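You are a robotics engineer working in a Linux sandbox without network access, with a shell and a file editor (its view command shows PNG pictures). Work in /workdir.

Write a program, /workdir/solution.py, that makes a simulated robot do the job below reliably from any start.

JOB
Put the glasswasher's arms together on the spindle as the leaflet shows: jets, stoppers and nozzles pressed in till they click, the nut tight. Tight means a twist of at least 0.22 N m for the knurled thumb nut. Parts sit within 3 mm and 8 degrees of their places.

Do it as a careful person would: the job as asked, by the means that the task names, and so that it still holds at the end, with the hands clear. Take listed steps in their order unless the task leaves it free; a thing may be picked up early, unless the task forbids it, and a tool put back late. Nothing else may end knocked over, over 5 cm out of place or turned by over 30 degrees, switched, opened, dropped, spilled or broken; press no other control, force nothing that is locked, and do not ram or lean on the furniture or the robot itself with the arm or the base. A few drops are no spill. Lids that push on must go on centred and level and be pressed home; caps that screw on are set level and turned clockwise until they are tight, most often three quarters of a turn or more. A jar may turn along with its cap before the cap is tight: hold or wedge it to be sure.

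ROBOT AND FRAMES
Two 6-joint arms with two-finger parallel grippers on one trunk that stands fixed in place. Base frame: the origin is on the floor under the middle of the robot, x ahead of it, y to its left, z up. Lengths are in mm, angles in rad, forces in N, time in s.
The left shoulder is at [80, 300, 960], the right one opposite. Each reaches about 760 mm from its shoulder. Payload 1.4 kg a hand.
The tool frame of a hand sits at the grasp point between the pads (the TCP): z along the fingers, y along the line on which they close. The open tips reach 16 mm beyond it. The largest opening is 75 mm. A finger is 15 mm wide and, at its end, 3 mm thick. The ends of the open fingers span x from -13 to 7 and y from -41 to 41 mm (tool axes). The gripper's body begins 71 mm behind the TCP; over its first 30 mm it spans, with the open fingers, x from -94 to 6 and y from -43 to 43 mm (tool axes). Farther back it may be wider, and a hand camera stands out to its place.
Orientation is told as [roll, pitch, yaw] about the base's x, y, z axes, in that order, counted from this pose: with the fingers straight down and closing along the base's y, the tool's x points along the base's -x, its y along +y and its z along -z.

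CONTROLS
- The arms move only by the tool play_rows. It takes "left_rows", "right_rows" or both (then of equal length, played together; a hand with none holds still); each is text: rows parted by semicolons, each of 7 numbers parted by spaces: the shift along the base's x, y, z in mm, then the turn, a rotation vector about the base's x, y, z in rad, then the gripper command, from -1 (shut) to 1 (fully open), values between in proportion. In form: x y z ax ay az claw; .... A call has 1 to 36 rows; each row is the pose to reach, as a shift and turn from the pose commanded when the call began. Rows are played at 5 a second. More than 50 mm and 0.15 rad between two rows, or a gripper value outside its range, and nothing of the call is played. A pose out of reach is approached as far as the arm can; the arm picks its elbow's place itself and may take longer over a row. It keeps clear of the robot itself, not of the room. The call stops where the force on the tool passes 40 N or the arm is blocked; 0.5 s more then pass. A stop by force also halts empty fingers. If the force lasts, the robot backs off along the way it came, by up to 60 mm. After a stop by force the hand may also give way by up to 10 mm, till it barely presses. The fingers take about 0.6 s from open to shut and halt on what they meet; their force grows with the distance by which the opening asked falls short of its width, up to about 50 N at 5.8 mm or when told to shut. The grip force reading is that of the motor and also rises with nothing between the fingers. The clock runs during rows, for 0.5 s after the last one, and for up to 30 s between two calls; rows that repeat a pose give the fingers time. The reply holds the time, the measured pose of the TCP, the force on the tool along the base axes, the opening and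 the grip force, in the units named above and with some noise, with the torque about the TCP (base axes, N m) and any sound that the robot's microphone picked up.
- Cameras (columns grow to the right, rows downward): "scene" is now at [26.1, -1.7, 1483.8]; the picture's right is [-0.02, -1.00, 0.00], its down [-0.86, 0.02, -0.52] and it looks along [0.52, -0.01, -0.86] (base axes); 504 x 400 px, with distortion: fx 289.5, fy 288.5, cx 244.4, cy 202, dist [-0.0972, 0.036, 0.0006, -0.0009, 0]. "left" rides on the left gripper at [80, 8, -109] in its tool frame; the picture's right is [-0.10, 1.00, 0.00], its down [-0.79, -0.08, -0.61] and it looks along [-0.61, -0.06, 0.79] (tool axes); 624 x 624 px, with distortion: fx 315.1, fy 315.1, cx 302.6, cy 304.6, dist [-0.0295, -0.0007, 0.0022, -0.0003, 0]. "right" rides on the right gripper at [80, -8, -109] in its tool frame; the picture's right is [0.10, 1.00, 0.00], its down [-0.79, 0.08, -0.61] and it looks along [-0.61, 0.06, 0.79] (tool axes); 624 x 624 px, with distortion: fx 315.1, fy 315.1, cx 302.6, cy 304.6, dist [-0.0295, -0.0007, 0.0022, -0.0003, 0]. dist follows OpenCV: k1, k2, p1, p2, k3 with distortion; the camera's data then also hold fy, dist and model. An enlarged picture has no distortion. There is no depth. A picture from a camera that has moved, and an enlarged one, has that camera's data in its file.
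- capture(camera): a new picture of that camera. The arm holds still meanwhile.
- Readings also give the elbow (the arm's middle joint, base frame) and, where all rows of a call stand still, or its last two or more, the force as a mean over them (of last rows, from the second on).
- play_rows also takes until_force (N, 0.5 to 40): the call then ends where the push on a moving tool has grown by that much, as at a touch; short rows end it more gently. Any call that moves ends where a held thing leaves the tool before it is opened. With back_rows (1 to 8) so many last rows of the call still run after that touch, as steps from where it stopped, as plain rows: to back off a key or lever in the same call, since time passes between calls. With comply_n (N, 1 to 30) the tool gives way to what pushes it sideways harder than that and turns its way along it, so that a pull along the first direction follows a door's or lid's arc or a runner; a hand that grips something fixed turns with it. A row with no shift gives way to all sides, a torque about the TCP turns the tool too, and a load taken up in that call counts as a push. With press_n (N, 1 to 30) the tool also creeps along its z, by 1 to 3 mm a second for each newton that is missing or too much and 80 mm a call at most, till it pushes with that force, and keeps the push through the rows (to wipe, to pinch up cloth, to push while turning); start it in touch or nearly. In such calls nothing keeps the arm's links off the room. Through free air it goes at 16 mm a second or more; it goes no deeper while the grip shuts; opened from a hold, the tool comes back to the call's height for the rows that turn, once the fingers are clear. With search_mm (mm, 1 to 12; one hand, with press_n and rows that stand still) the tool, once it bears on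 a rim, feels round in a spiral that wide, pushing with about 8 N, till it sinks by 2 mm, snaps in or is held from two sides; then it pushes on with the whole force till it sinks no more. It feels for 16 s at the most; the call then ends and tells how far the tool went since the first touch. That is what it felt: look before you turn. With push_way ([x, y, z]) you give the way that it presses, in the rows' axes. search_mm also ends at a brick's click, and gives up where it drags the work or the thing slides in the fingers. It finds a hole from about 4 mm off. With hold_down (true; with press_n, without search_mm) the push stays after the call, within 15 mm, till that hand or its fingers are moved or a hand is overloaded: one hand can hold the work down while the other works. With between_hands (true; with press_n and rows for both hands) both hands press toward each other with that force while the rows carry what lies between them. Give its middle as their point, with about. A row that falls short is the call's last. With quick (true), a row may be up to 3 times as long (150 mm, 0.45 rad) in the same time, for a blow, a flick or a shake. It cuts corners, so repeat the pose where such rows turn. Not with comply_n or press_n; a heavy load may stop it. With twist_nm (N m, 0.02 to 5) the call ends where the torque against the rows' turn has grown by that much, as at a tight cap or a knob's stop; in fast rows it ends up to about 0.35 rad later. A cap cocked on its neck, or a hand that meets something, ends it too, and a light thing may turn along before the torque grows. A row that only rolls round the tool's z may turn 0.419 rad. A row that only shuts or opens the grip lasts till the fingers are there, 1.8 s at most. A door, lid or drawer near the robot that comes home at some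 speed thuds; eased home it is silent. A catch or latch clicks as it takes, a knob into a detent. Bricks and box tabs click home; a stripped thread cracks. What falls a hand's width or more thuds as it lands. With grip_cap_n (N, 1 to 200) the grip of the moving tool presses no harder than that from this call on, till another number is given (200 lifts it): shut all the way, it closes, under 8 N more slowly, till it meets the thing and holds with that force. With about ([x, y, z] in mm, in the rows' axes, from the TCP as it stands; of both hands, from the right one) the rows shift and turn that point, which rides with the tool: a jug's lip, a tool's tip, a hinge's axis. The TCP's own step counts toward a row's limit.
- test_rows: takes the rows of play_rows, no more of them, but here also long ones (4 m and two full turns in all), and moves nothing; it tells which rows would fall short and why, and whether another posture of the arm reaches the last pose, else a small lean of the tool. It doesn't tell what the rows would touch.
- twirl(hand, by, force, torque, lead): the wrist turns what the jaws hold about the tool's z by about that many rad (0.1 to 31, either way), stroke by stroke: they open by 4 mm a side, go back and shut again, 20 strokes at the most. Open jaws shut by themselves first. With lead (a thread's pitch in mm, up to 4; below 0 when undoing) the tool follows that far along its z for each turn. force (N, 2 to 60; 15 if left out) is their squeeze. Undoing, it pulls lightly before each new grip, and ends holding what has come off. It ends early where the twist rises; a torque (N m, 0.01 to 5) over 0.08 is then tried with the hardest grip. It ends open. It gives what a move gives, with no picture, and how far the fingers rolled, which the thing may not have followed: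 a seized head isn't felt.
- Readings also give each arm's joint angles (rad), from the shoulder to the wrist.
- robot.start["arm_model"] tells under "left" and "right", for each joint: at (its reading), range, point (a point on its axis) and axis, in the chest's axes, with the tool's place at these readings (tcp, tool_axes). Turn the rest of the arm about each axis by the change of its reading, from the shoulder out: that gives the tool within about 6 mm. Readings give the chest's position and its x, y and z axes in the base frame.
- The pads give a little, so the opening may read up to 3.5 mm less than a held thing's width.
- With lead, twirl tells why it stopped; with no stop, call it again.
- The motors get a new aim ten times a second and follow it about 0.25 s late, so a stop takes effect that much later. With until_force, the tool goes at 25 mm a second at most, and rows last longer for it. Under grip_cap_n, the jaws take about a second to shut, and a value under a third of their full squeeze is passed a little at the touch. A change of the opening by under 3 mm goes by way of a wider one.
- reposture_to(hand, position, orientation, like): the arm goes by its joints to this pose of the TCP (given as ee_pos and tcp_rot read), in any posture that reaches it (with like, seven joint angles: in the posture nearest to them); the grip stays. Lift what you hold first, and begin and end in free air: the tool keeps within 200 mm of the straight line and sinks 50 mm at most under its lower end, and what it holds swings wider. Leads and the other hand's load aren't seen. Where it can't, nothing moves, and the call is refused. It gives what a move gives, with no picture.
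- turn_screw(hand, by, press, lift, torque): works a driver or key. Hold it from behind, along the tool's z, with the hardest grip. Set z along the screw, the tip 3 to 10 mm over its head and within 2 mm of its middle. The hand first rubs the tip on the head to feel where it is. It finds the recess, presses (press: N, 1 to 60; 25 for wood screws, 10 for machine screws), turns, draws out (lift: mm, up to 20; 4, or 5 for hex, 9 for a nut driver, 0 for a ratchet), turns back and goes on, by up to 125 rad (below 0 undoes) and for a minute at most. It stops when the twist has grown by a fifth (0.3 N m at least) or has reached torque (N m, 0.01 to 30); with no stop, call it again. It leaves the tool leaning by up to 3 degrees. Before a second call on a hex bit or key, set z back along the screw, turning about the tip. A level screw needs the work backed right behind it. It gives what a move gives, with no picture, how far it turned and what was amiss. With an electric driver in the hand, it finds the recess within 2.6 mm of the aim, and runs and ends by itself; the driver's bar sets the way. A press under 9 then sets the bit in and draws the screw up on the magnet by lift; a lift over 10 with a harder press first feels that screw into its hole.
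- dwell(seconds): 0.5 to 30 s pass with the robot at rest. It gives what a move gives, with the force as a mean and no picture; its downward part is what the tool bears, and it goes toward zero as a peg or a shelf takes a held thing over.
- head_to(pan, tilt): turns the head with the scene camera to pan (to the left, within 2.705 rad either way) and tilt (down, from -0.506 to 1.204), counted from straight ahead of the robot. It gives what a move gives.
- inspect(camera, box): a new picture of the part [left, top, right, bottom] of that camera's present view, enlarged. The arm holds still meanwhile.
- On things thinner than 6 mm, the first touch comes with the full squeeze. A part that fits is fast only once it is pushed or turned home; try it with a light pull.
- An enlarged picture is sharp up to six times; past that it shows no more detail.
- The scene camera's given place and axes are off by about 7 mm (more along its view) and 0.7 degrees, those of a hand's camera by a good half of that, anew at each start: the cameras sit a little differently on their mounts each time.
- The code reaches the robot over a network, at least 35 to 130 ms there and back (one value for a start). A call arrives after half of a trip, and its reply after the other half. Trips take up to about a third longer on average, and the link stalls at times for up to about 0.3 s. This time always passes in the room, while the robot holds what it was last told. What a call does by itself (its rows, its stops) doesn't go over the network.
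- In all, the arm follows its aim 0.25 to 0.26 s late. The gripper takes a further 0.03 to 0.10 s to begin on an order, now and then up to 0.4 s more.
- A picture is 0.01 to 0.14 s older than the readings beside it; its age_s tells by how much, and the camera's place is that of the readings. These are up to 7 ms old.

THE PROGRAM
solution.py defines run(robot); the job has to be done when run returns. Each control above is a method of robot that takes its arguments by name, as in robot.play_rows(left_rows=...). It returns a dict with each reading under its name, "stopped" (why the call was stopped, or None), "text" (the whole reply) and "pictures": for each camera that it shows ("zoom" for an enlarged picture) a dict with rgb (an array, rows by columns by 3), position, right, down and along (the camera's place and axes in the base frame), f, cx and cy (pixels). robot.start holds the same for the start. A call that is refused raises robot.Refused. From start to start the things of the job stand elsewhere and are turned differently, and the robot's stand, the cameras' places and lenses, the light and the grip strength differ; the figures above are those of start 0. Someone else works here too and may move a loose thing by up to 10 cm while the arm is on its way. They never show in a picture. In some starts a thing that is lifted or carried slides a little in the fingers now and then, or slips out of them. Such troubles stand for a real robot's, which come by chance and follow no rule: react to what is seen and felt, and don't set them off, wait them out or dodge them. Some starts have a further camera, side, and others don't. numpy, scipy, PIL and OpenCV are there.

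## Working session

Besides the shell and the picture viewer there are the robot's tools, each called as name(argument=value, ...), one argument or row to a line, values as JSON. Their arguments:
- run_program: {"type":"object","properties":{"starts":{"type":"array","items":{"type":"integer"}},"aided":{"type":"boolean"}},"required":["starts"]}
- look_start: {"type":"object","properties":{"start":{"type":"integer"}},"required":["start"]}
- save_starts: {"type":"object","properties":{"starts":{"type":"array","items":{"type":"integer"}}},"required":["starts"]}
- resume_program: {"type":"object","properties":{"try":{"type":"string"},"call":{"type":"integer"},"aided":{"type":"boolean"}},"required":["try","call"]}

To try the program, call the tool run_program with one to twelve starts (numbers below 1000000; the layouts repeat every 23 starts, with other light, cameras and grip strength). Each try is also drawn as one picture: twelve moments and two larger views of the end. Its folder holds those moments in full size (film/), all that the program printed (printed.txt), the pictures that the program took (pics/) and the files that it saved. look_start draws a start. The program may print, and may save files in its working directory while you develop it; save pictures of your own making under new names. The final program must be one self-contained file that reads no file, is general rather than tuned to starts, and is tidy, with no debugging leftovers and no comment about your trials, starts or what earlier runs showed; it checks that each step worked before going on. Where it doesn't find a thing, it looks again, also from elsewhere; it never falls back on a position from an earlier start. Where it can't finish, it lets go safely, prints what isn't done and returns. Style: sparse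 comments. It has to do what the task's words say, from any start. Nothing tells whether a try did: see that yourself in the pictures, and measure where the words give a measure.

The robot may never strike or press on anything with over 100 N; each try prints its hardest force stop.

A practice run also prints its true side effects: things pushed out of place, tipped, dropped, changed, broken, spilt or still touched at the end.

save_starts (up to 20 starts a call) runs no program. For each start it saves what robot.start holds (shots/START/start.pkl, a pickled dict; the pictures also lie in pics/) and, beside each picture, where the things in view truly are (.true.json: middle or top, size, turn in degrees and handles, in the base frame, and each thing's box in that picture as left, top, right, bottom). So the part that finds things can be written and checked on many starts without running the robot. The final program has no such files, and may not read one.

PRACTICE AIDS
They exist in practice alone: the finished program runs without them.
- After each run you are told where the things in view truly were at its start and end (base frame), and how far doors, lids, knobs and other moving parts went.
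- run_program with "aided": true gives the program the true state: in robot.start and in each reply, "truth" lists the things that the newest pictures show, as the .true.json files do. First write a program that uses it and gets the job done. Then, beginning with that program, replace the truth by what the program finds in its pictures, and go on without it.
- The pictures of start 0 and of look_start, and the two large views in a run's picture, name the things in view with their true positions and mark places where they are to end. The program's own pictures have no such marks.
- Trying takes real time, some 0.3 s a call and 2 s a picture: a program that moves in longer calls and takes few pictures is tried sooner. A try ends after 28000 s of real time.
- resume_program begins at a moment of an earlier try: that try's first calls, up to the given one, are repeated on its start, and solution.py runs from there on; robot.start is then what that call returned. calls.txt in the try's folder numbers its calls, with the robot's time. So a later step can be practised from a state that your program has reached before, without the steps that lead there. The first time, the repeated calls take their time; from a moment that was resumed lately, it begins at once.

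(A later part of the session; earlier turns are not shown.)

run_program(
  starts=[2027,2030,2031,2032,2033,2034,2036,2037,2038,2039,2042,2043],
)

```text
start 2027: the program ran to its end; ended at 1814 s after 895 calls; force stops 0; side effects: none; picture: runs/050_start2027/film.png
truly, at the start (base frame, mm): plastic wash arm middle [554.0, 251.0, 753.0], turned 1.0 degrees; spacer sleeve middle [414.0, 367.0, 755.0], turned -168.0 degrees; steel rinse arm middle [587.0, 337.0, 751.0], turned 6.0 degrees; bearing bush middle [494.0, 176.0, 746.0], turned 94.0 degrees; bearing bush middle [608.0, 417.0, 746.0], turned -32.0 degrees; knurled thumb nut middle [427.0, 133.0, 749.0], turned 167.0 degrees; yellow wash jet middle [375.0, -77.0, 751.0], turned 88.0 degrees; blue wash jet middle [587.0, -84.0, 756.0], turned 103.0 degrees; blue wash jet middle [405.0, -11.0, 751.0], turned -65.0 degrees; blue wash jet middle [669.0, -376.0, 751.0], turned 100.0 degrees; blue wash jet middle [578.0, -450.0, 751.0], turned 176.0 degrees; yellow wash jet middle [421.0, -307.0, 751.0], turned -162.0 degrees; end stopper middle [464.0, -234.0, 749.0], turned -154.0 degrees; end stopper middle [509.0, -475.0, 749.0], turned -137.0 degrees; red rinse nozzle middle [439.0, -437.0, 751.0], turned -74.0 degrees; red rinse nozzle middle [486.0, -42.0, 751.0], turned 30.0 degrees
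truly, at the end (base frame, mm): plastic wash arm middle [595.0, -1.0, 785.0], turned -90.0 degrees; spacer sleeve middle [596.0, 0.0, 809.0], turned 147.0 degrees; steel rinse arm middle [594.0, 0.0, 836.0], turned 0.0 degrees; bearing bush middle [595.0, 0.0, 766.0], turned 107.0 degrees; bearing bush middle [595.0, 0.0, 848.0], turned -78.0 degrees; knurled thumb nut middle [595.0, 0.0, 863.0], turned 123.0 degrees; yellow wash jet middle [594.0, 115.0, 801.0], turned 120.0 degrees; blue wash jet middle [595.0, 49.0, 801.0], turned 119.0 degrees; blue wash jet middle [595.0, -84.0, 801.0], turned -78.0 degrees; blue wash jet middle [595.0, 82.0, 801.0], turned 139.0 degrees; blue wash jet middle [595.0, -51.0, 801.0], turned -139.0 degrees; yellow wash jet middle [595.0, -117.0, 801.0], turned -147.0 degrees; end stopper middle [594.0, 148.0, 800.0], turned -81.0 degrees; end stopper middle [596.0, -150.0, 800.0], turned -106.0 degrees; red rinse nozzle middle [534.0, 0.0, 851.0], turned -29.0 degrees; red rinse nozzle middle [709.0, 0.0, 851.0], turned 29.0 degrees
Setback: the blue jet has to be found again
Setback: it is not amid the pads
All parts are fitted and the nut is tight.

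start 2030: the program ran to its end; ended at 1610 s after 789 calls; force stops 0; side effects: none; picture: runs/050_start2030/film.png
truly, at the start (base frame, mm): plastic wash arm middle [599.0, 205.0, 753.0], turned 6.0 degrees; spacer sleeve middle [591.0, 341.0, 755.0], turned 5.0 degrees; steel rinse arm middle [627.0, 284.0, 751.0], turned 3.0 degrees; bearing bush middle [455.0, 323.0, 746.0], turned -4.0 degrees; bearing bush middle [368.0, 421.0, 746.0], turned -156.0 degrees; knurled thumb nut middle [419.0, 76.0, 749.0], turned -110.0 degrees; yellow wash jet middle [501.0, -508.0, 751.0], turned -62.0 degrees; blue wash jet middle [442.0, -505.0, 751.0], turned -45.0 degrees; blue wash jet middle [469.0, -67.0, 756.0], turned -179.0 degrees; blue wash jet middle [375.0, -377.0, 751.0], turned -31.0 degrees; blue wash jet middle [416.0, -426.0, 751.0], turned 127.0 degrees; yellow wash jet middle [484.0, -122.0, 751.0], turned -64.0 degrees; end stopper middle [335.0, -170.0, 749.0], turned -16.0 degrees; end stopper middle [454.0, -184.0, 749.0], turned -159.0 degrees; red rinse nozzle middle [368.0, -442.0, 751.0], turned -40.0 degrees; red rinse nozzle middle [529.0, -91.0, 756.0], turned 88.0 degrees
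truly, at the end (base frame, mm): plastic wash arm middle [545.0, -51.0, 785.0], turned -90.0 degrees; spacer sleeve middle [545.0, -51.0, 809.0], turned -25.0 degrees; steel rinse arm middle [545.0, -50.0, 836.0], turned 0.0 degrees; bearing bush middle [545.0, -50.0, 766.0], turned -20.0 degrees; bearing bush middle [546.0, -50.0, 848.0], turned 161.0 degrees; knurled thumb nut middle [545.0, -50.0, 863.0], turned -146.0 degrees; yellow wash jet middle [545.0, -167.0, 801.0], turned -16.0 degrees; blue wash jet middle [545.0, -101.0, 801.0], turned 1.0 degrees; blue wash jet middle [545.0, -1.0, 801.0], turned -58.0 degrees; blue wash jet middle [545.0, -134.0, 801.0], turned -1.0 degrees; blue wash jet middle [545.0, 32.0, 801.0], turned 171.0 degrees; yellow wash jet middle [544.0, 65.0, 801.0], turned -64.0 degrees; end stopper middle [544.0, 98.0, 800.0], turned 15.0 degrees; end stopper middle [545.0, -200.0, 800.0], turned -159.0 degrees; red rinse nozzle middle [430.0, -49.0, 851.0], turned 5.0 degrees; red rinse nozzle middle [485.0, -50.0, 851.0], turned 178.0 degrees
All parts are fitted and the nut is tight.

start 2031: the program ran to its end; ended at 1765 s after 870 calls; force stops 0; side effects: none; picture: runs/050_start2031/film.png
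truly, at the start (base frame, mm): plastic wash arm middle [525.0, 235.0, 753.0], turned 0.0 degrees; spacer sleeve middle [411.0, 160.0, 755.0], turned 46.0 degrees; steel rinse arm middle [482.0, 312.0, 751.0], turned 175.0 degrees; bearing bush middle [373.0, 92.0, 746.0], turned -35.0 degrees; bearing bush middle [741.0, 385.0, 746.0], turned 8.0 degrees; knurled thumb nut middle [443.0, -75.0, 749.0], turned -59.0 degrees; yellow wash jet middle [526.0, -464.0, 751.0], turned 50.0 degrees; blue wash jet middle [345.0, -140.0, 751.0], turned 117.0 degrees; blue wash jet middle [650.0, -345.0, 751.0], turned 73.0 degrees; blue wash jet middle [421.0, -19.0, 751.0], turned 156.0 degrees; yellow wash jet middle [603.0, -303.0, 751.0], turned 135.0 degrees; end stopper middle [423.0, -448.0, 749.0], turned -121.0 degrees; end stopper middle [549.0, -162.0, 749.0], turned 12.0 degrees; red rinse nozzle middle [458.0, -122.0, 751.0], turned 91.0 degrees; red rinse nozzle middle [376.0, -216.0, 751.0], turned -158.0 degrees; red rinse nozzle middle [429.0, -172.0, 751.0], turned 126.0 degrees
truly, at the end (base frame, mm): plastic wash arm middle [544.0, -1.0, 785.0], turned -90.0 degrees; spacer sleeve middle [545.0, -1.0, 809.0], turned 46.0 degrees; steel rinse arm middle [546.0, 0.0, 836.0], turned -180.0 degrees; bearing bush middle [545.0, 0.0, 766.0], turned -47.0 degrees; bearing bush middle [545.0, -1.0, 848.0], turned -21.0 degrees; knurled thumb nut middle [545.0, 0.0, 863.0], turned -50.0 degrees; yellow wash jet middle [545.0, -117.0, 801.0], turned 80.0 degrees; blue wash jet middle [544.0, 49.0, 801.0], turned 146.0 degrees; blue wash jet middle [545.0, -51.0, 801.0], turned 114.0 degrees; blue wash jet middle [545.0, -84.0, 801.0], turned 104.0 degrees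; blue wash jet middle [544.0, 82.0, 801.0], turned 111.0 degrees; yellow wash jet middle [544.0, 115.0, 801.0], turned -149.0 degrees; end stopper middle [544.0, 148.0, 800.0], turned -46.0 degrees; end stopper middle [545.0, -150.0, 800.0], turned 100.0 degrees; red rinse nozzle middle [661.0, 1.0, 851.0], turned 92.0 degrees; red rinse nozzle middle [486.0, -1.0, 851.0], turned -171.0 degrees
Setback: the bush has to be found again
Setback: the nut has left the fingers
All parts are fitted and the nut is tight.

start 2032: the program ran to its end; ended at 1749 s after 872 calls; force stops 0; side effects: none; picture: runs/050_start2032/film.png
truly, at the start (base frame, mm): plastic wash arm middle [539.0, 242.0, 753.0], turned 13.0 degrees; spacer sleeve middle [421.0, 377.0, 755.0], turned -22.0 degrees; steel rinse arm middle [670.0, 464.0, 751.0], turned -123.0 degrees; bearing bush middle [482.0, 455.0, 746.0], turned 16.0 degrees; bearing bush middle [537.0, 359.0, 746.0], turned -11.0 degrees; knurled thumb nut middle [462.0, -26.0, 749.0], turned 177.0 degrees; yellow wash jet middle [403.0, -151.0, 751.0], turned 174.0 degrees; blue wash jet middle [419.0, -110.0, 751.0], turned -64.0 degrees; blue wash jet middle [547.0, -422.0, 751.0], turned 4.0 degrees; blue wash jet middle [619.0, -136.0, 751.0], turned -84.0 degrees; blue wash jet middle [365.0, -95.0, 751.0], turned -99.0 degrees; yellow wash jet middle [600.0, -198.0, 751.0], turned -55.0 degrees; end stopper middle [408.0, -54.0, 749.0], turned 48.0 degrees; end stopper middle [651.0, -333.0, 749.0], turned 77.0 degrees; red rinse nozzle middle [394.0, -283.0, 751.0], turned 177.0 degrees; red rinse nozzle middle [364.0, -26.0, 751.0], turned -56.0 degrees
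truly, at the end (base frame, mm): plastic wash arm middle [544.0, 50.0, 785.0], turned -90.0 degrees; spacer sleeve middle [545.0, 51.0, 809.0], turned -66.0 degrees; steel rinse arm middle [544.0, 50.0, 836.0], turned 180.0 degrees; bearing bush middle [545.0, 50.0, 766.0], turned -30.0 degrees; bearing bush middle [545.0, 50.0, 848.0], turned -42.0 degrees; knurled thumb nut middle [545.0, 50.0, 863.0], turned 145.0 degrees; yellow wash jet middle [544.0, -66.0, 801.0], turned 173.0 degrees; blue wash jet middle [544.0, 0.0, 801.0], turned 48.0 degrees; blue wash jet middle [544.0, 133.0, 801.0], turned -72.0 degrees; blue wash jet middle [544.0, -33.0, 801.0], turned -101.0 degrees; end stopper middle [544.0, -99.0, 800.0], turned 33.0 degrees; end stopper middle [545.0, 199.0, 800.0], turned -180.0 degrees; red rinse nozzle middle [604.0, 50.0, 851.0], turned -138.0 degrees; red rinse nozzle middle [484.0, 50.0, 851.0], turned -71.0 degrees; red rinse nozzle middle [429.0, 50.0, 851.0], turned 32.0 degrees; red rinse nozzle middle [659.0, 50.0, 852.0], turned -4.0 degrees
Setback: it is not amid the pads
Setback: it is not amid the pads
All parts are fitted and the nut is tight.

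start 2033: the program ran to its end; ended at 1941 s after 909 calls; force stops 0; side effects: none; picture: runs/050_start2033/film.png
truly, at the start (base frame, mm): plastic wash arm middle [562.0, 79.0, 753.0], turned 5.0 degrees; spacer sleeve middle [479.0, 161.0, 755.0], turned -154.0 degrees; steel rinse arm middle [493.0, 263.0, 751.0], turned 159.0 degrees; bearing bush middle [371.0, -15.0, 746.0], turned 73.0 degrees; bearing bush middle [468.0, -61.0, 746.0], turned -110.0 degrees; knurled thumb nut middle [378.0, -107.0, 749.0], turned -71.0 degrees; yellow wash jet middle [547.0, -267.0, 756.0], turned -9.0 degrees; blue wash jet middle [650.0, -157.0, 756.0], turned -41.0 degrees; blue wash jet middle [451.0, -195.0, 751.0], turned 76.0 degrees; blue wash jet middle [494.0, -619.0, 751.0], turned 28.0 degrees; blue wash jet middle [644.0, -518.0, 751.0], turned -146.0 degrees; yellow wash jet middle [418.0, -559.0, 751.0], turned -43.0 degrees; end stopper middle [378.0, -393.0, 749.0], turned -133.0 degrees; end stopper middle [387.0, -466.0, 749.0], turned 101.0 degrees; red rinse nozzle middle [392.0, -522.0, 751.0], turned 17.0 degrees; red rinse nozzle middle [542.0, -227.0, 756.0], turned 21.0 degrees
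truly, at the end (base frame, mm): plastic wash arm middle [545.0, -151.0, 785.0], turned 90.0 degrees; spacer sleeve middle [545.0, -150.0, 809.0], turned 177.0 degrees; steel rinse arm middle [545.0, -150.0, 836.0], turned 180.0 degrees; bearing bush middle [545.0, -150.0, 848.0], turned 43.0 degrees; bearing bush middle [545.0, -150.0, 766.0], turned -120.0 degrees; knurled thumb nut middle [545.0, -150.0, 863.0], turned -31.0 degrees; yellow wash jet middle [545.0, -267.0, 801.0], turned -101.0 degrees; blue wash jet middle [544.0, -68.0, 801.0], turned 106.0 degrees; blue wash jet middle [544.0, -101.0, 801.0], turned 16.0 degrees; blue wash jet middle [545.0, -201.0, 801.0], turned 74.0 degrees; blue wash jet middle [545.0, -234.0, 801.0], turned -132.0 degrees; yellow wash jet middle [544.0, -35.0, 801.0], turned -14.0 degrees; end stopper middle [545.0, -300.0, 800.0], turned -118.0 degrees; end stopper middle [544.0, -2.0, 800.0], turned 85.0 degrees; red rinse nozzle middle [430.0, -150.0, 851.0], turned 33.0 degrees; red rinse nozzle middle [485.0, -150.0, 851.0], turned -7.0 degrees
Setback: the blue jet has to be found again
Setback: it is not amid the pads
Setback: it lies otherwise
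Setback: it is not amid the pads
Setback: it lies otherwise
All parts are fitted and the nut is tight.

start 2034: the program ran to its end; ended at 2481 s after 1114 calls; force stops 0; side effects: none; picture: runs/050_start2034/film.png
truly, at the start (base frame, mm): plastic wash arm middle [513.0, 252.0, 753.0], turned -2.0 degrees; spacer sleeve middle [396.0, 413.0, 755.0], turned -163.0 degrees; steel rinse arm middle [498.0, 327.0, 751.0], turned 2.0 degrees; bearing bush middle [639.0, 116.0, 746.0], turned -90.0 degrees; bearing bush middle [450.0, 443.0, 746.0], turned -109.0 degrees; knurled thumb nut middle [365.0, 10.0, 749.0], turned 112.0 degrees; yellow wash jet middle [662.0, -327.0, 751.0], turned 28.0 degrees; blue wash jet middle [599.0, -206.0, 751.0], turned -60.0 degrees; blue wash jet middle [477.0, -197.0, 751.0], turned -108.0 degrees; blue wash jet middle [459.0, -69.0, 751.0], turned 167.0 degrees; blue wash jet middle [591.0, -435.0, 751.0], turned 44.0 degrees; yellow wash jet middle [363.0, -134.0, 751.0], turned -3.0 degrees; end stopper middle [405.0, -468.0, 749.0], turned -85.0 degrees; end stopper middle [395.0, -410.0, 749.0], turned -139.0 degrees; red rinse nozzle middle [493.0, 59.0, 751.0], turned -66.0 degrees; red rinse nozzle middle [535.0, 33.0, 756.0], turned -65.0 degrees
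truly, at the end (base frame, mm): plastic wash arm middle [545.0, -1.0, 785.0], turned -90.0 degrees; spacer sleeve middle [545.0, 0.0, 809.0], turned 152.0 degrees; steel rinse arm middle [546.0, 0.0, 836.0], turned 0.0 degrees; bearing bush middle [545.0, 0.0, 766.0], turned -110.0 degrees; bearing bush middle [546.0, 0.0, 848.0], turned -154.0 degrees; knurled thumb nut middle [545.0, 0.0, 863.0], turned 98.0 degrees; yellow wash jet middle [545.0, 115.0, 801.0], turned 72.0 degrees; blue wash jet middle [545.0, 82.0, 801.0], turned 48.0 degrees; blue wash jet middle [545.0, 49.0, 801.0], turned -92.0 degrees; blue wash jet middle [544.0, -51.0, 801.0], turned 166.0 degrees; blue wash jet middle [544.0, -84.0, 801.0], turned 149.0 degrees; yellow wash jet middle [544.0, -117.0, 801.0], turned -18.0 degrees; end stopper middle [545.0, 148.0, 800.0], turned -10.0 degrees; end stopper middle [544.0, -150.0, 800.0], turned -109.0 degrees; red rinse nozzle middle [606.0, 0.0, 851.0], turned -96.0 degrees; red rinse nozzle middle [486.0, 0.0, 852.0], turned -66.0 degrees
Setback: the nozzle has to be found again
Setback: the nozzle has to be found again
Setback: the blue jet has to be found again
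Setback: the blue jet has to be found again
Setback: the blue jet has to be found again
Setback: the fingers meet something
Setback: the fingers meet something
Setback: the fingers meet something
Setback: the blue jet has to be found again
All parts are fitted and the nut is tight.

start 2036: the program ran to its end; ended at 1648 s after 810 calls; force stops 0; side effects: none; picture: runs/050_start2036/film.png
truly, at the start (base frame, mm): plastic wash arm middle [552.0, 214.0, 753.0], turned 172.0 degrees; spacer sleeve middle [475.0, 453.0, 755.0], turned 80.0 degrees; steel rinse arm middle [558.0, 308.0, 751.0], turned -1.0 degrees; bearing bush middle [537.0, 414.0, 746.0], turned 56.0 degrees; bearing bush middle [607.0, 103.0, 746.0], turned -69.0 degrees; knurled thumb nut middle [629.0, -148.0, 749.0], turned -62.0 degrees; yellow wash jet middle [625.0, -54.0, 751.0], turned 78.0 degrees; blue wash jet middle [374.0, 36.0, 751.0], turned -49.0 degrees; blue wash jet middle [364.0, -370.0, 751.0], turned 19.0 degrees; blue wash jet middle [459.0, -443.0, 751.0], turned -11.0 degrees; blue wash jet middle [340.0, 1.0, 751.0], turned -22.0 degrees; yellow wash jet middle [545.0, 85.0, 756.0], turned -92.0 degrees; end stopper middle [330.0, -208.0, 749.0], turned -124.0 degrees; end stopper middle [627.0, -234.0, 749.0], turned 149.0 degrees; red rinse nozzle middle [674.0, -270.0, 751.0], turned 57.0 degrees; red rinse nozzle middle [495.0, -157.0, 751.0], turned -91.0 degrees
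truly, at the end (base frame, mm): plastic wash arm middle [545.0, -1.0, 785.0], turned 90.0 degrees; spacer sleeve middle [545.0, -1.0, 809.0], turned 35.0 degrees; steel rinse arm middle [545.0, -1.0, 836.0], turned 0.0 degrees; bearing bush middle [545.0, -1.0, 766.0], turned 10.0 degrees; bearing bush middle [545.0, -1.0, 848.0], turned -99.0 degrees; knurled thumb nut middle [545.0, 0.0, 863.0], turned -63.0 degrees; yellow wash jet middle [544.0, 115.0, 801.0], turned 93.0 degrees; blue wash jet middle [545.0, -84.0, 801.0], turned -64.0 degrees; blue wash jet middle [545.0, -51.0, 801.0], turned 65.0 degrees; blue wash jet middle [544.0, 82.0, 801.0], turned 50.0 degrees; blue wash jet middle [545.0, 49.0, 801.0], turned -8.0 degrees; yellow wash jet middle [545.0, -117.0, 801.0], turned -76.0 degrees; end stopper middle [545.0, -150.0, 800.0], turned -123.0 degrees; end stopper middle [544.0, 148.0, 800.0], turned -166.0 degrees; red rinse nozzle middle [606.0, -2.0, 852.0], turned 100.0 degrees; red rinse nozzle middle [485.0, -1.0, 851.0], turned -105.0 degrees
Setback: the yellow jet has to be found again
All parts are fitted and the nut is tight.

start 2037: the program ran to its end; ended at 1446 s after 710 calls; force stops 0; side effects: none; picture: runs/050_start2037/film.png
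truly, at the start (base frame, mm): plastic wash arm middle [525.0, 155.0, 753.0], turned -165.0 degrees; spacer sleeve middle [422.0, 268.0, 755.0], turned 17.0 degrees; steel rinse arm middle [656.0, 272.0, 751.0], turned -8.0 degrees; bearing bush middle [411.0, 426.0, 746.0], turned 98.0 degrees; bearing bush middle [380.0, 352.0, 746.0], turned -80.0 degrees; knurled thumb nut middle [396.0, -137.0, 749.0], turned 102.0 degrees; yellow wash jet middle [619.0, -117.0, 751.0], turned 108.0 degrees; blue wash jet middle [414.0, -230.0, 751.0], turned 121.0 degrees; blue wash jet middle [462.0, -300.0, 763.0], turned -87.0 degrees; blue wash jet middle [671.0, -284.0, 751.0], turned -106.0 degrees; blue wash jet middle [561.0, -535.0, 751.0], turned 84.0 degrees; yellow wash jet middle [665.0, -79.0, 751.0], turned 178.0 degrees; end stopper middle [560.0, -493.0, 749.0], turned 65.0 degrees; end stopper middle [602.0, -161.0, 749.0], turned -75.0 degrees; red rinse nozzle middle [332.0, -131.0, 751.0], turned -154.0 degrees; red rinse nozzle middle [510.0, -93.0, 751.0], turned 135.0 degrees
truly, at the end (base frame, mm): plastic wash arm middle [545.0, -51.0, 785.0], turned -90.0 degrees; spacer sleeve middle [545.0, -50.0, 809.0], turned -13.0 degrees; steel rinse arm middle [546.0, -50.0, 836.0], turned 0.0 degrees; bearing bush middle [545.0, -50.0, 766.0], turned 24.0 degrees; bearing bush middle [546.0, -50.0, 848.0], turned -125.0 degrees; knurled thumb nut middle [545.0, -50.0, 863.0], turned 89.0 degrees; yellow wash jet middle [545.0, 65.0, 801.0], turned 137.0 degrees; blue wash jet middle [545.0, -101.0, 801.0], turned 121.0 degrees; blue wash jet middle [545.0, -134.0, 801.0], turned -75.0 degrees; blue wash jet middle [545.0, -1.0, 801.0], turned 128.0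 degrees; yellow wash jet middle [545.0, -167.0, 801.0], turned 133.0 degrees; end stopper middle [545.0, 98.0, 800.0], turned -160.0 degrees; end stopper middle [545.0, -200.0, 800.0], turned -74.0 degrees; red rinse nozzle middle [486.0, -51.0, 851.0], turned 174.0 degrees; red rinse nozzle middle [661.0, -50.0, 851.0], turned 106.0 degrees; red rinse nozzle middle [606.0, -50.0, 851.0], turned -179.0 degrees
All parts are fitted and the nut is tight.

start 2038: the program ran to its end; ended at 1514 s after 733 calls; force stops 0; side effects: none; picture: runs/050_start2038/film.png
truly, at the start (base frame, mm): plastic wash arm middle [493.0, 145.0, 753.0], turned -160.0 degrees; spacer sleeve middle [703.0, 340.0, 755.0], turned -145.0 degrees; steel rinse arm middle [472.0, 280.0, 751.0], turned 6.0 degrees; bearing bush middle [646.0, 411.0, 746.0], turned -5.0 degrees; bearing bush middle [490.0, 415.0, 746.0], turned 149.0 degrees; knurled thumb nut middle [363.0, -143.0, 749.0], turned -84.0 degrees; yellow wash jet middle [326.0, -188.0, 751.0], turned 107.0 degrees; blue wash jet middle [626.0, -422.0, 751.0], turned 69.0 degrees; blue wash jet middle [512.0, -52.0, 756.0], turned 4.0 degrees; blue wash jet middle [433.0, -500.0, 751.0], turned 156.0 degrees; blue wash jet middle [547.0, -80.0, 756.0], turned -63.0 degrees; yellow wash jet middle [427.0, -109.0, 751.0], turned -93.0 degrees; end stopper middle [334.0, -285.0, 749.0], turned -26.0 degrees; end stopper middle [551.0, -132.0, 754.0], turned -37.0 degrees; red rinse nozzle middle [515.0, -494.0, 751.0], turned -134.0 degrees; red rinse nozzle middle [669.0, -154.0, 751.0], turned 109.0 degrees
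truly, at the end (base frame, mm): plastic wash arm middle [544.0, -50.0, 785.0], turned -90.0 degrees; spacer sleeve middle [545.0, -51.0, 809.0], turned -175.0 degrees; steel rinse arm middle [545.0, -51.0, 836.0], turned 0.0 degrees; bearing bush middle [545.0, -51.0, 848.0], turned -49.0 degrees; bearing bush middle [546.0, -50.0, 766.0], turned 75.0 degrees; knurled thumb nut middle [545.0, -50.0, 863.0], turned -104.0 degrees; yellow wash jet middle [545.0, -166.0, 801.0], turned 92.0 degrees; blue wash jet middle [545.0, -100.0, 801.0], turned 59.0 degrees; blue wash jet middle [545.0, -133.0, 801.0], turned -159.0 degrees; blue wash jet middle [544.0, 0.0, 801.0], turned -108.0 degrees; yellow wash jet middle [544.0, 66.0, 801.0], turned -77.0 degrees; end stopper middle [545.0, -199.0, 800.0], turned -10.0 degrees; end stopper middle [544.0, 99.0, 800.0], turned 26.0 degrees; red rinse nozzle middle [605.0, -50.0, 851.0], turned -104.0 degrees; red rinse nozzle middle [430.0, -51.0, 852.0], turned 64.0 degrees; red rinse nozzle middle [660.0, -50.0, 851.0], turned -30.0 degrees
All parts are fitted and the nut is tight.

start 2039: the program ran to its end; ended at 1903 s after 894 calls; force stops 0; side effects: none; picture: runs/050_start2039/film.png
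truly, at the start (base frame, mm): plastic wash arm middle [527.0, 254.0, 753.0], turned -6.0 degrees; spacer sleeve middle [471.0, 491.0, 755.0], turned -122.0 degrees; steel rinse arm middle [523.0, 358.0, 751.0], turned 0.0 degrees; bearing bush middle [438.0, 116.0, 746.0], turned -148.0 degrees; bearing bush middle [620.0, 417.0, 746.0], turned 81.0 degrees; knurled thumb nut middle [657.0, -40.0, 749.0], turned 51.0 degrees; yellow wash jet middle [529.0, -115.0, 748.0], turned -176.0 degrees; blue wash jet middle [606.0, -76.0, 751.0], turned 130.0 degrees; blue wash jet middle [447.0, -124.0, 751.0], turned -161.0 degrees; blue wash jet middle [622.0, -341.0, 751.0], turned -132.0 degrees; blue wash jet middle [519.0, 120.0, 753.0], turned 19.0 degrees; yellow wash jet middle [383.0, -197.0, 751.0], turned 80.0 degrees; end stopper middle [576.0, -403.0, 749.0], turned -64.0 degrees; end stopper middle [371.0, -308.0, 749.0], turned -27.0 degrees; red rinse nozzle middle [648.0, 105.0, 751.0], turned 89.0 degrees; red rinse nozzle middle [497.0, -102.0, 751.0], turned -110.0 degrees
truly, at the end (base frame, mm): plastic wash arm middle [544.0, 50.0, 785.0], turned -90.0 degrees; spacer sleeve middle [545.0, 50.0, 809.0], turned 179.0 degrees; steel rinse arm middle [546.0, 49.0, 836.0], turned 0.0 degrees; bearing bush middle [545.0, 50.0, 848.0], turned -104.0 degrees; bearing bush middle [545.0, 50.0, 766.0], turned 35.0 degrees; knurled thumb nut middle [545.0, 50.0, 863.0], turned 62.0 degrees; yellow wash jet middle [545.0, -66.0, 801.0], turned -75.0 degrees; blue wash jet middle [545.0, -33.0, 801.0], turned 161.0 degrees; blue wash jet middle [544.0, 0.0, 801.0], turned -129.0 degrees; blue wash jet middle [544.0, 100.0, 801.0], turned -117.0 degrees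; blue wash jet middle [544.0, 133.0, 801.0], turned 103.0 degrees; yellow wash jet middle [544.0, 166.0, 801.0], turned 123.0 degrees; end stopper middle [544.0, 199.0, 800.0], turned 28.0 degrees; end stopper middle [545.0, -99.0, 800.0], turned -11.0 degrees; red rinse nozzle middle [660.0, 49.0, 851.0], turned 59.0 degrees; red rinse nozzle middle [606.0, 49.0, 851.0], turned -96.0 degrees
Setback: stopped on the way
Setback: the blue jet has to be found again
Setback: the nozzle has to be found again
All parts are fitted and the nut is tight.

start 2042: the program ran to its end; ended at 1664 s after 817 calls; force stops 0; side effects: none; picture: runs/050_start2042/film.png
truly, at the start (base frame, mm): plastic wash arm middle [383.0, -3.0, 753.0], turned -93.0 degrees; spacer sleeve middle [613.0, 365.0, 755.0], turned 142.0 degrees; steel rinse arm middle [717.0, 218.0, 751.0], turned 177.0 degrees; bearing bush middle [472.0, 153.0, 746.0], turned 151.0 degrees; bearing bush middle [466.0, 452.0, 746.0], turned -45.0 degrees; knurled thumb nut middle [488.0, -246.0, 749.0], turned 148.0 degrees; yellow wash jet middle [503.0, -46.0, 756.0], turned -32.0 degrees; blue wash jet middle [360.0, -218.0, 751.0], turned -17.0 degrees; blue wash jet middle [421.0, -531.0, 751.0], turned 145.0 degrees; blue wash jet middle [607.0, -202.0, 751.0], turned -21.0 degrees; blue wash jet middle [343.0, -345.0, 751.0], turned -84.0 degrees; yellow wash jet middle [688.0, -429.0, 748.0], turned -101.0 degrees; end stopper middle [369.0, -437.0, 749.0], turned 2.0 degrees; end stopper middle [624.0, -163.0, 749.0], turned 143.0 degrees; red rinse nozzle middle [546.0, -168.0, 756.0], turned -37.0 degrees; red rinse nozzle middle [401.0, -232.0, 751.0], turned -49.0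 degrees
truly, at the end (base frame, mm): plastic wash arm middle [545.0, -51.0, 785.0], turned -90.0 degrees; spacer sleeve middle [546.0, -50.0, 809.0], turned 111.0 degrees; steel rinse arm middle [545.0, -51.0, 836.0], turned 180.0 degrees; bearing bush middle [545.0, -50.0, 766.0], turned 136.0 degrees; bearing bush middle [546.0, -51.0, 848.0], turned -90.0 degrees; knurled thumb nut middle [545.0, -50.0, 863.0], turned 163.0 degrees; yellow wash jet middle [544.0, -167.0, 801.0], turned -92.0 degrees; blue wash jet middle [545.0, -1.0, 801.0], turned -18.0 degrees; blue wash jet middle [545.0, -101.0, 801.0], turned -157.0 degrees; blue wash jet middle [545.0, 32.0, 801.0], turned -7.0 degrees; blue wash jet middle [544.0, -134.0, 801.0], turned -55.0 degrees; yellow wash jet middle [545.0, 65.0, 801.0], turned -45.0 degrees; end stopper middle [544.0, -200.0, 800.0], turned 48.0 degrees; end stopper middle [546.0, 98.0, 800.0], turned 157.0 degrees; red rinse nozzle middle [430.0, -50.0, 851.0], turned -22.0 degrees; red rinse nozzle middle [605.0, -51.0, 851.0], turned -64.0 degrees
Setback: the fingers meet something
Setback: no way to put it down
Setback: the nozzle was let go just over the table
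All parts are fitted and the nut is tight.

start 2043: the program ran to its end; ended at 1617 s after 779 calls; force stops 0; side effects: none; picture: runs/050_start2043/film.png
truly, at the start (base frame, mm): plastic wash arm middle [524.0, 182.0, 753.0], turned -6.0 degrees; spacer sleeve middle [697.0, 389.0, 755.0], turned -51.0 degrees; steel rinse arm middle [508.0, 257.0, 751.0], turned 0.0 degrees; bearing bush middle [442.0, 87.0, 746.0], turned -144.0 degrees; bearing bush middle [393.0, 319.0, 746.0], turned 127.0 degrees; knurled thumb nut middle [638.0, -212.0, 749.0], turned -90.0 degrees; yellow wash jet middle [391.0, -446.0, 751.0], turned -30.0 degrees; blue wash jet middle [341.0, -90.0, 751.0], turned 99.0 degrees; blue wash jet middle [642.0, -268.0, 751.0], turned 79.0 degrees; blue wash jet middle [547.0, -140.0, 756.0], turned -14.0 degrees; blue wash jet middle [393.0, -27.0, 751.0], turned -91.0 degrees; end stopper middle [401.0, -394.0, 749.0], turned -105.0 degrees; end stopper middle [406.0, -241.0, 749.0], turned -10.0 degrees; red rinse nozzle middle [412.0, -299.0, 751.0], turned 70.0 degrees; red rinse nozzle middle [638.0, -457.0, 751.0], turned 36.0 degrees; red rinse nozzle middle [403.0, -164.0, 751.0], turned 15.0 degrees
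truly, at the end (base frame, mm): plastic wash arm middle [545.0, -51.0, 785.0], turned -90.0 degrees; spacer sleeve middle [546.0, -50.0, 809.0], turned -96.0 degrees; steel rinse arm middle [545.0, -50.0, 836.0], turned 0.0 degrees; bearing bush middle [545.0, -50.0, 766.0], turned -160.0 degrees; bearing bush middle [546.0, -50.0, 848.0], turned 96.0 degrees; knurled thumb nut middle [545.0, -50.0, 863.0], turned -89.0 degrees; yellow wash jet middle [545.0, -167.0, 801.0], turned 15.0 degrees; blue wash jet middle [545.0, -134.0, 801.0], turned 68.0 degrees; blue wash jet middle [545.0, -101.0, 801.0], turned 2.0 degrees; blue wash jet middle [545.0, -1.0, 801.0], turned -76.0 degrees; yellow wash jet middle [544.0, 65.0, 801.0], turned 14.0 degrees; end stopper middle [545.0, -200.0, 800.0], turned -74.0 degrees; end stopper middle [544.0, 98.0, 800.0], turned -10.0 degrees; red rinse nozzle middle [485.0, -50.0, 851.0], turned 72.0 degrees; red rinse nozzle middle [606.0, -50.0, 851.0], turned 50.0 degrees; red rinse nozzle middle [430.0, -49.0, 851.0], turned 0.0 degrees
Setback: the yellow jet has to be found again
All parts are fitted and the nut is tight.
```

```bash
cd /workdir; ls runs/050_start2034/film runs/050_start2034; ls runs/050_start2034/pics | tail -6; python3 - <<'E'
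import glob,cv2,numpy as np
T=[]
for d in sorted(glob.glob('runs/050_*')):
    f=sorted(glob.glob(d+'/film/*.png')); 
    im=cv2.imread(d+'/film.png'); 
    g=[x for x in f if 'end' not in x][-1]; a=cv2.imread(g); h,w=a.shape[:2]
    a=cv2.resize(a[int(h*.3):int(h*.7),int(w*.2):int(w*.75)],(480,280),interpolation=cv2.INTER_CUBIC); cv2.putText(a,d[-4:],(4,18),0,.6,(0,255,255),2); T.append(a)
print(g,h,w)
cv2.imwrite('/tmp/ends.png',np.vstack([np.hstack(T[i:i+3]) for i in range(0,12,3)]))
E
```

```text
runs/050_start2034:
calls.txt
film
film.png
pics
printed.txt
solution.py

runs/050_start2034/film:
00_0s.png
01_52s.png
02_128s.png
03_221s.png
04_373s.png
05_581s.png
06_893s.png
07_1127s.png
08_1396s.png
09_1718s.png
10_2117s.png
11_2481s.png
962_zoom.json
962_zoom.png
977_zoom.json
977_zoom.png
992_zoom.json
992_zoom.png
runs/050_start2043/film/11_1617s.png 400 640
```

View /tmp/ends.png

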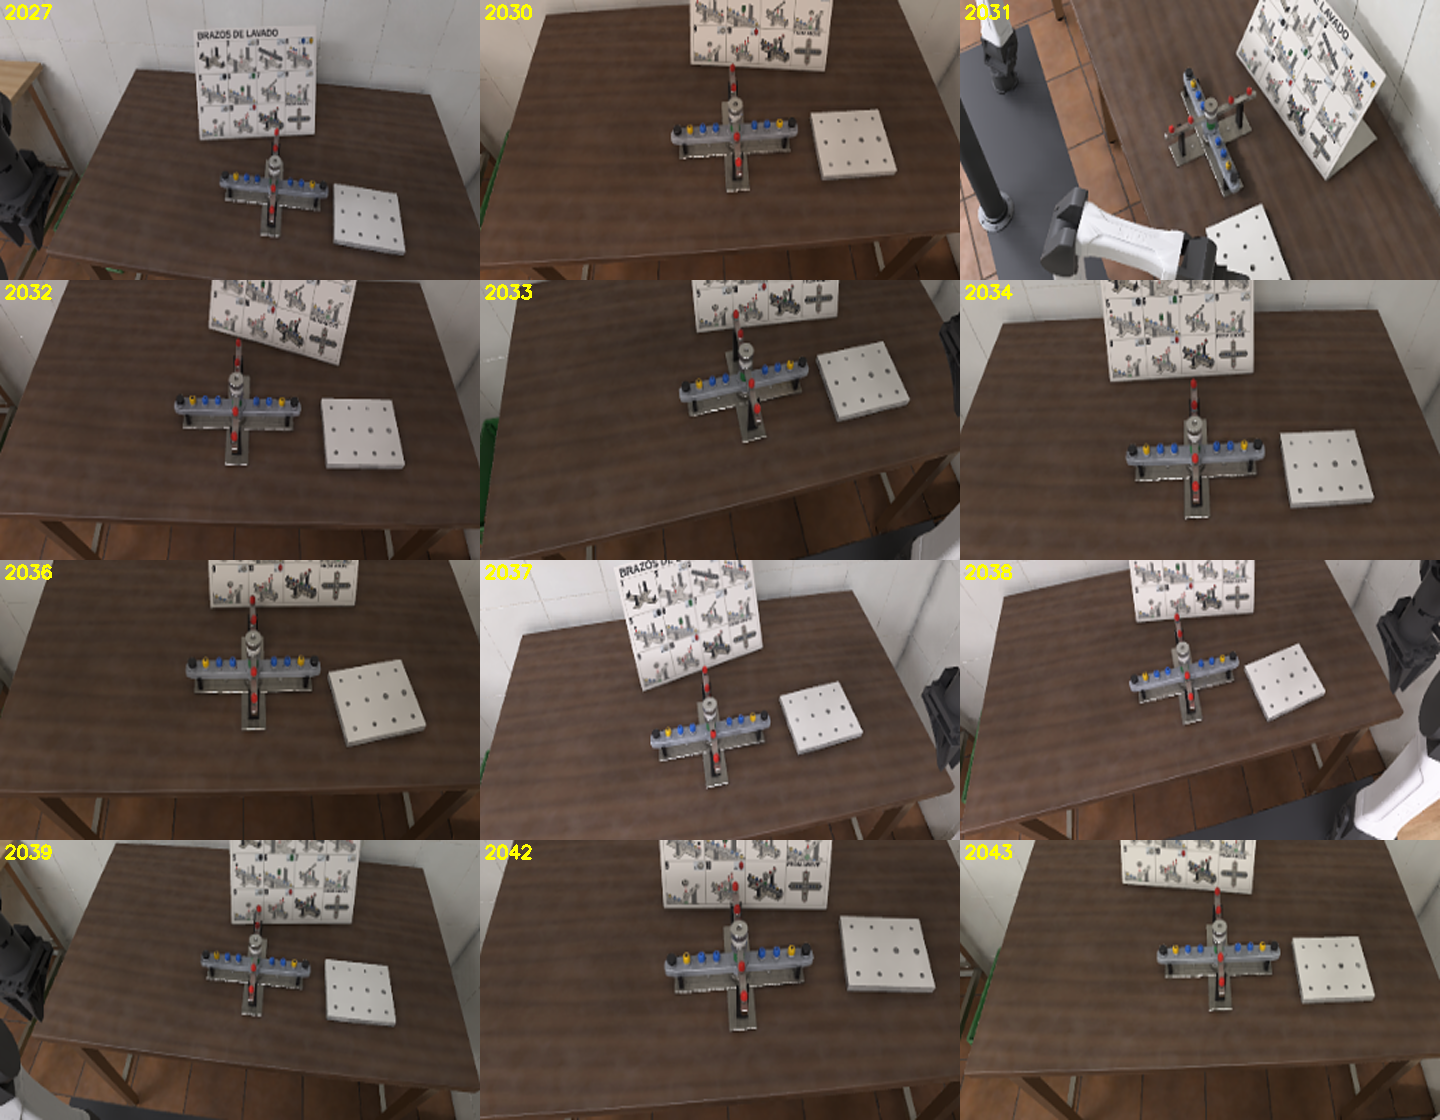

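```bash
cd /workdir; python3 - <<'E'
import glob,cv2,numpy as np,os,json
d='runs/050_start2034'
F=sorted(glob.glob(d+'/pics/*.png'),key=lambda f:int(os.path.basename(f).split('_')[0]))
Z=[f for f in F if 'zoom' in f]
print(len(F),len(Z))
print(' '.join(os.path.basename(f).split('_')[0]+('' if 'zoom' in f else 'c') for f in F[26:260]))
T=[]
for f in Z[:96]:
    a=cv2.resize(cv2.imread(f)[::-1,::-1],(130,130),interpolation=cv2.INTER_AREA).copy(); cv2.putText(a,os.path.basename(f).split('_')[0],(2,12),0,.45,(0,255,255),1); T.append(a)
cv2.imwrite('/tmp/z.png',np.vstack([np.hstack(T[i:i+12]) for i in range(0,96,12)]))
E
```

```text
248 177
066c 068c 071c 075 080 084 086 090 097 104 110c 112c 115c 117c 124c 126c 128c 132 138 141 143 149 156 167 170 173 179 200c 202c 204c 206c 213c 215c 217c 224 230 233 236 241 248 253 256 258 262 271 278 282 285 287 290 298 301 308 311 314 317 327 331 336c 338c 340c 342c 344c 346c 353c 359 364 367 370 373 381 384 391 395 397 400 409 414 419 423 427 430 432 435 438 450 455 462 481c 483c 485c 487c 489c 491c 497c 519c 521c 523c 525c 527c 529c 534c 541 553 567 597c 599c 601c 603c 605c 607c 613c 619 623 626 628 634 637 642 645 647 652 659 662 666 669 671 674 682 688 694 697 699 702 712 715 722 725 727 730 739 746 750 753 755 758 764 767 773 776 778 781 792 795 799 802 804 807 813 816 820 823 825 828 834 844 850 856 862 868 875 881 887 893 899 905 912 918 924 930 945 962 977 992 1010 1014 1020 1023 1025 1028 1039 1045 1048 1052 1055 1057 1060 1073 1077 1082 1085 1087 1090 1101 1104 1109 1112 1114 1120 1127 1130 1134 1137 1139 1145 1151 1153 1157 1160 1162 1165 1179
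```

View /tmp/z.png

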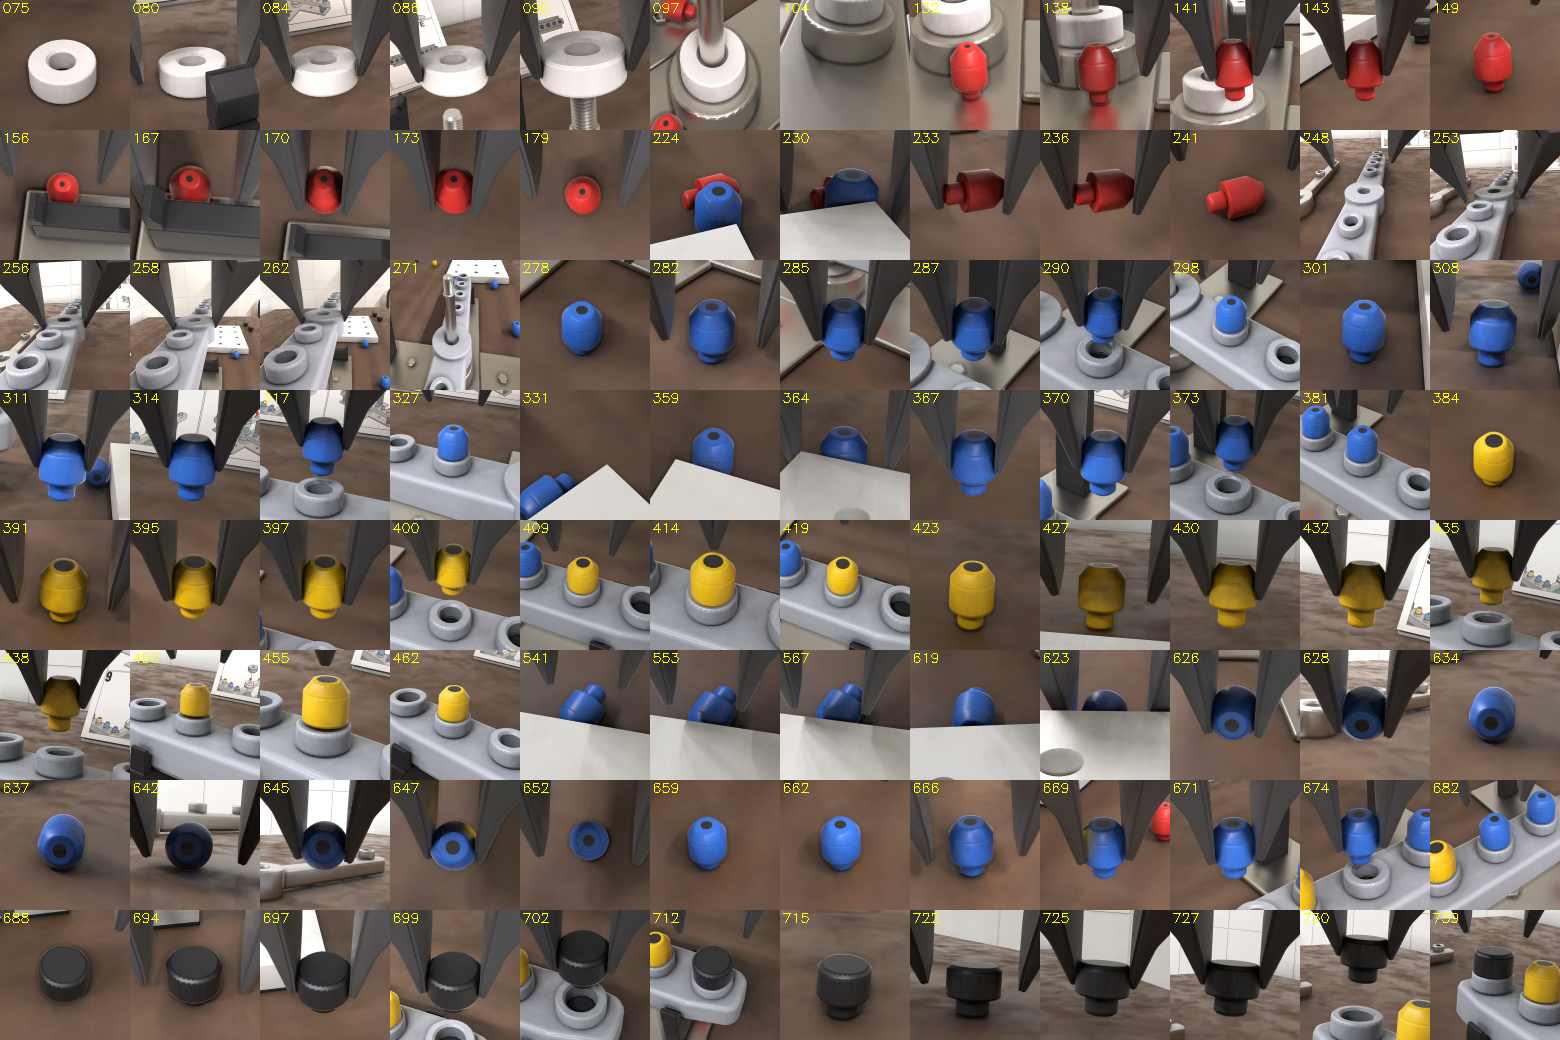

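```bash
cd /workdir; md5sum solution.py runs/050_start2034/solution.py; grep -c "#dev\|pickle\|open(" solution.py
```

```text
a9750ead0d331e687472b05c1cb3f652  solution.py
a9750ead0d331e687472b05c1cb3f652  runs/050_start2034/solution.py
0
```

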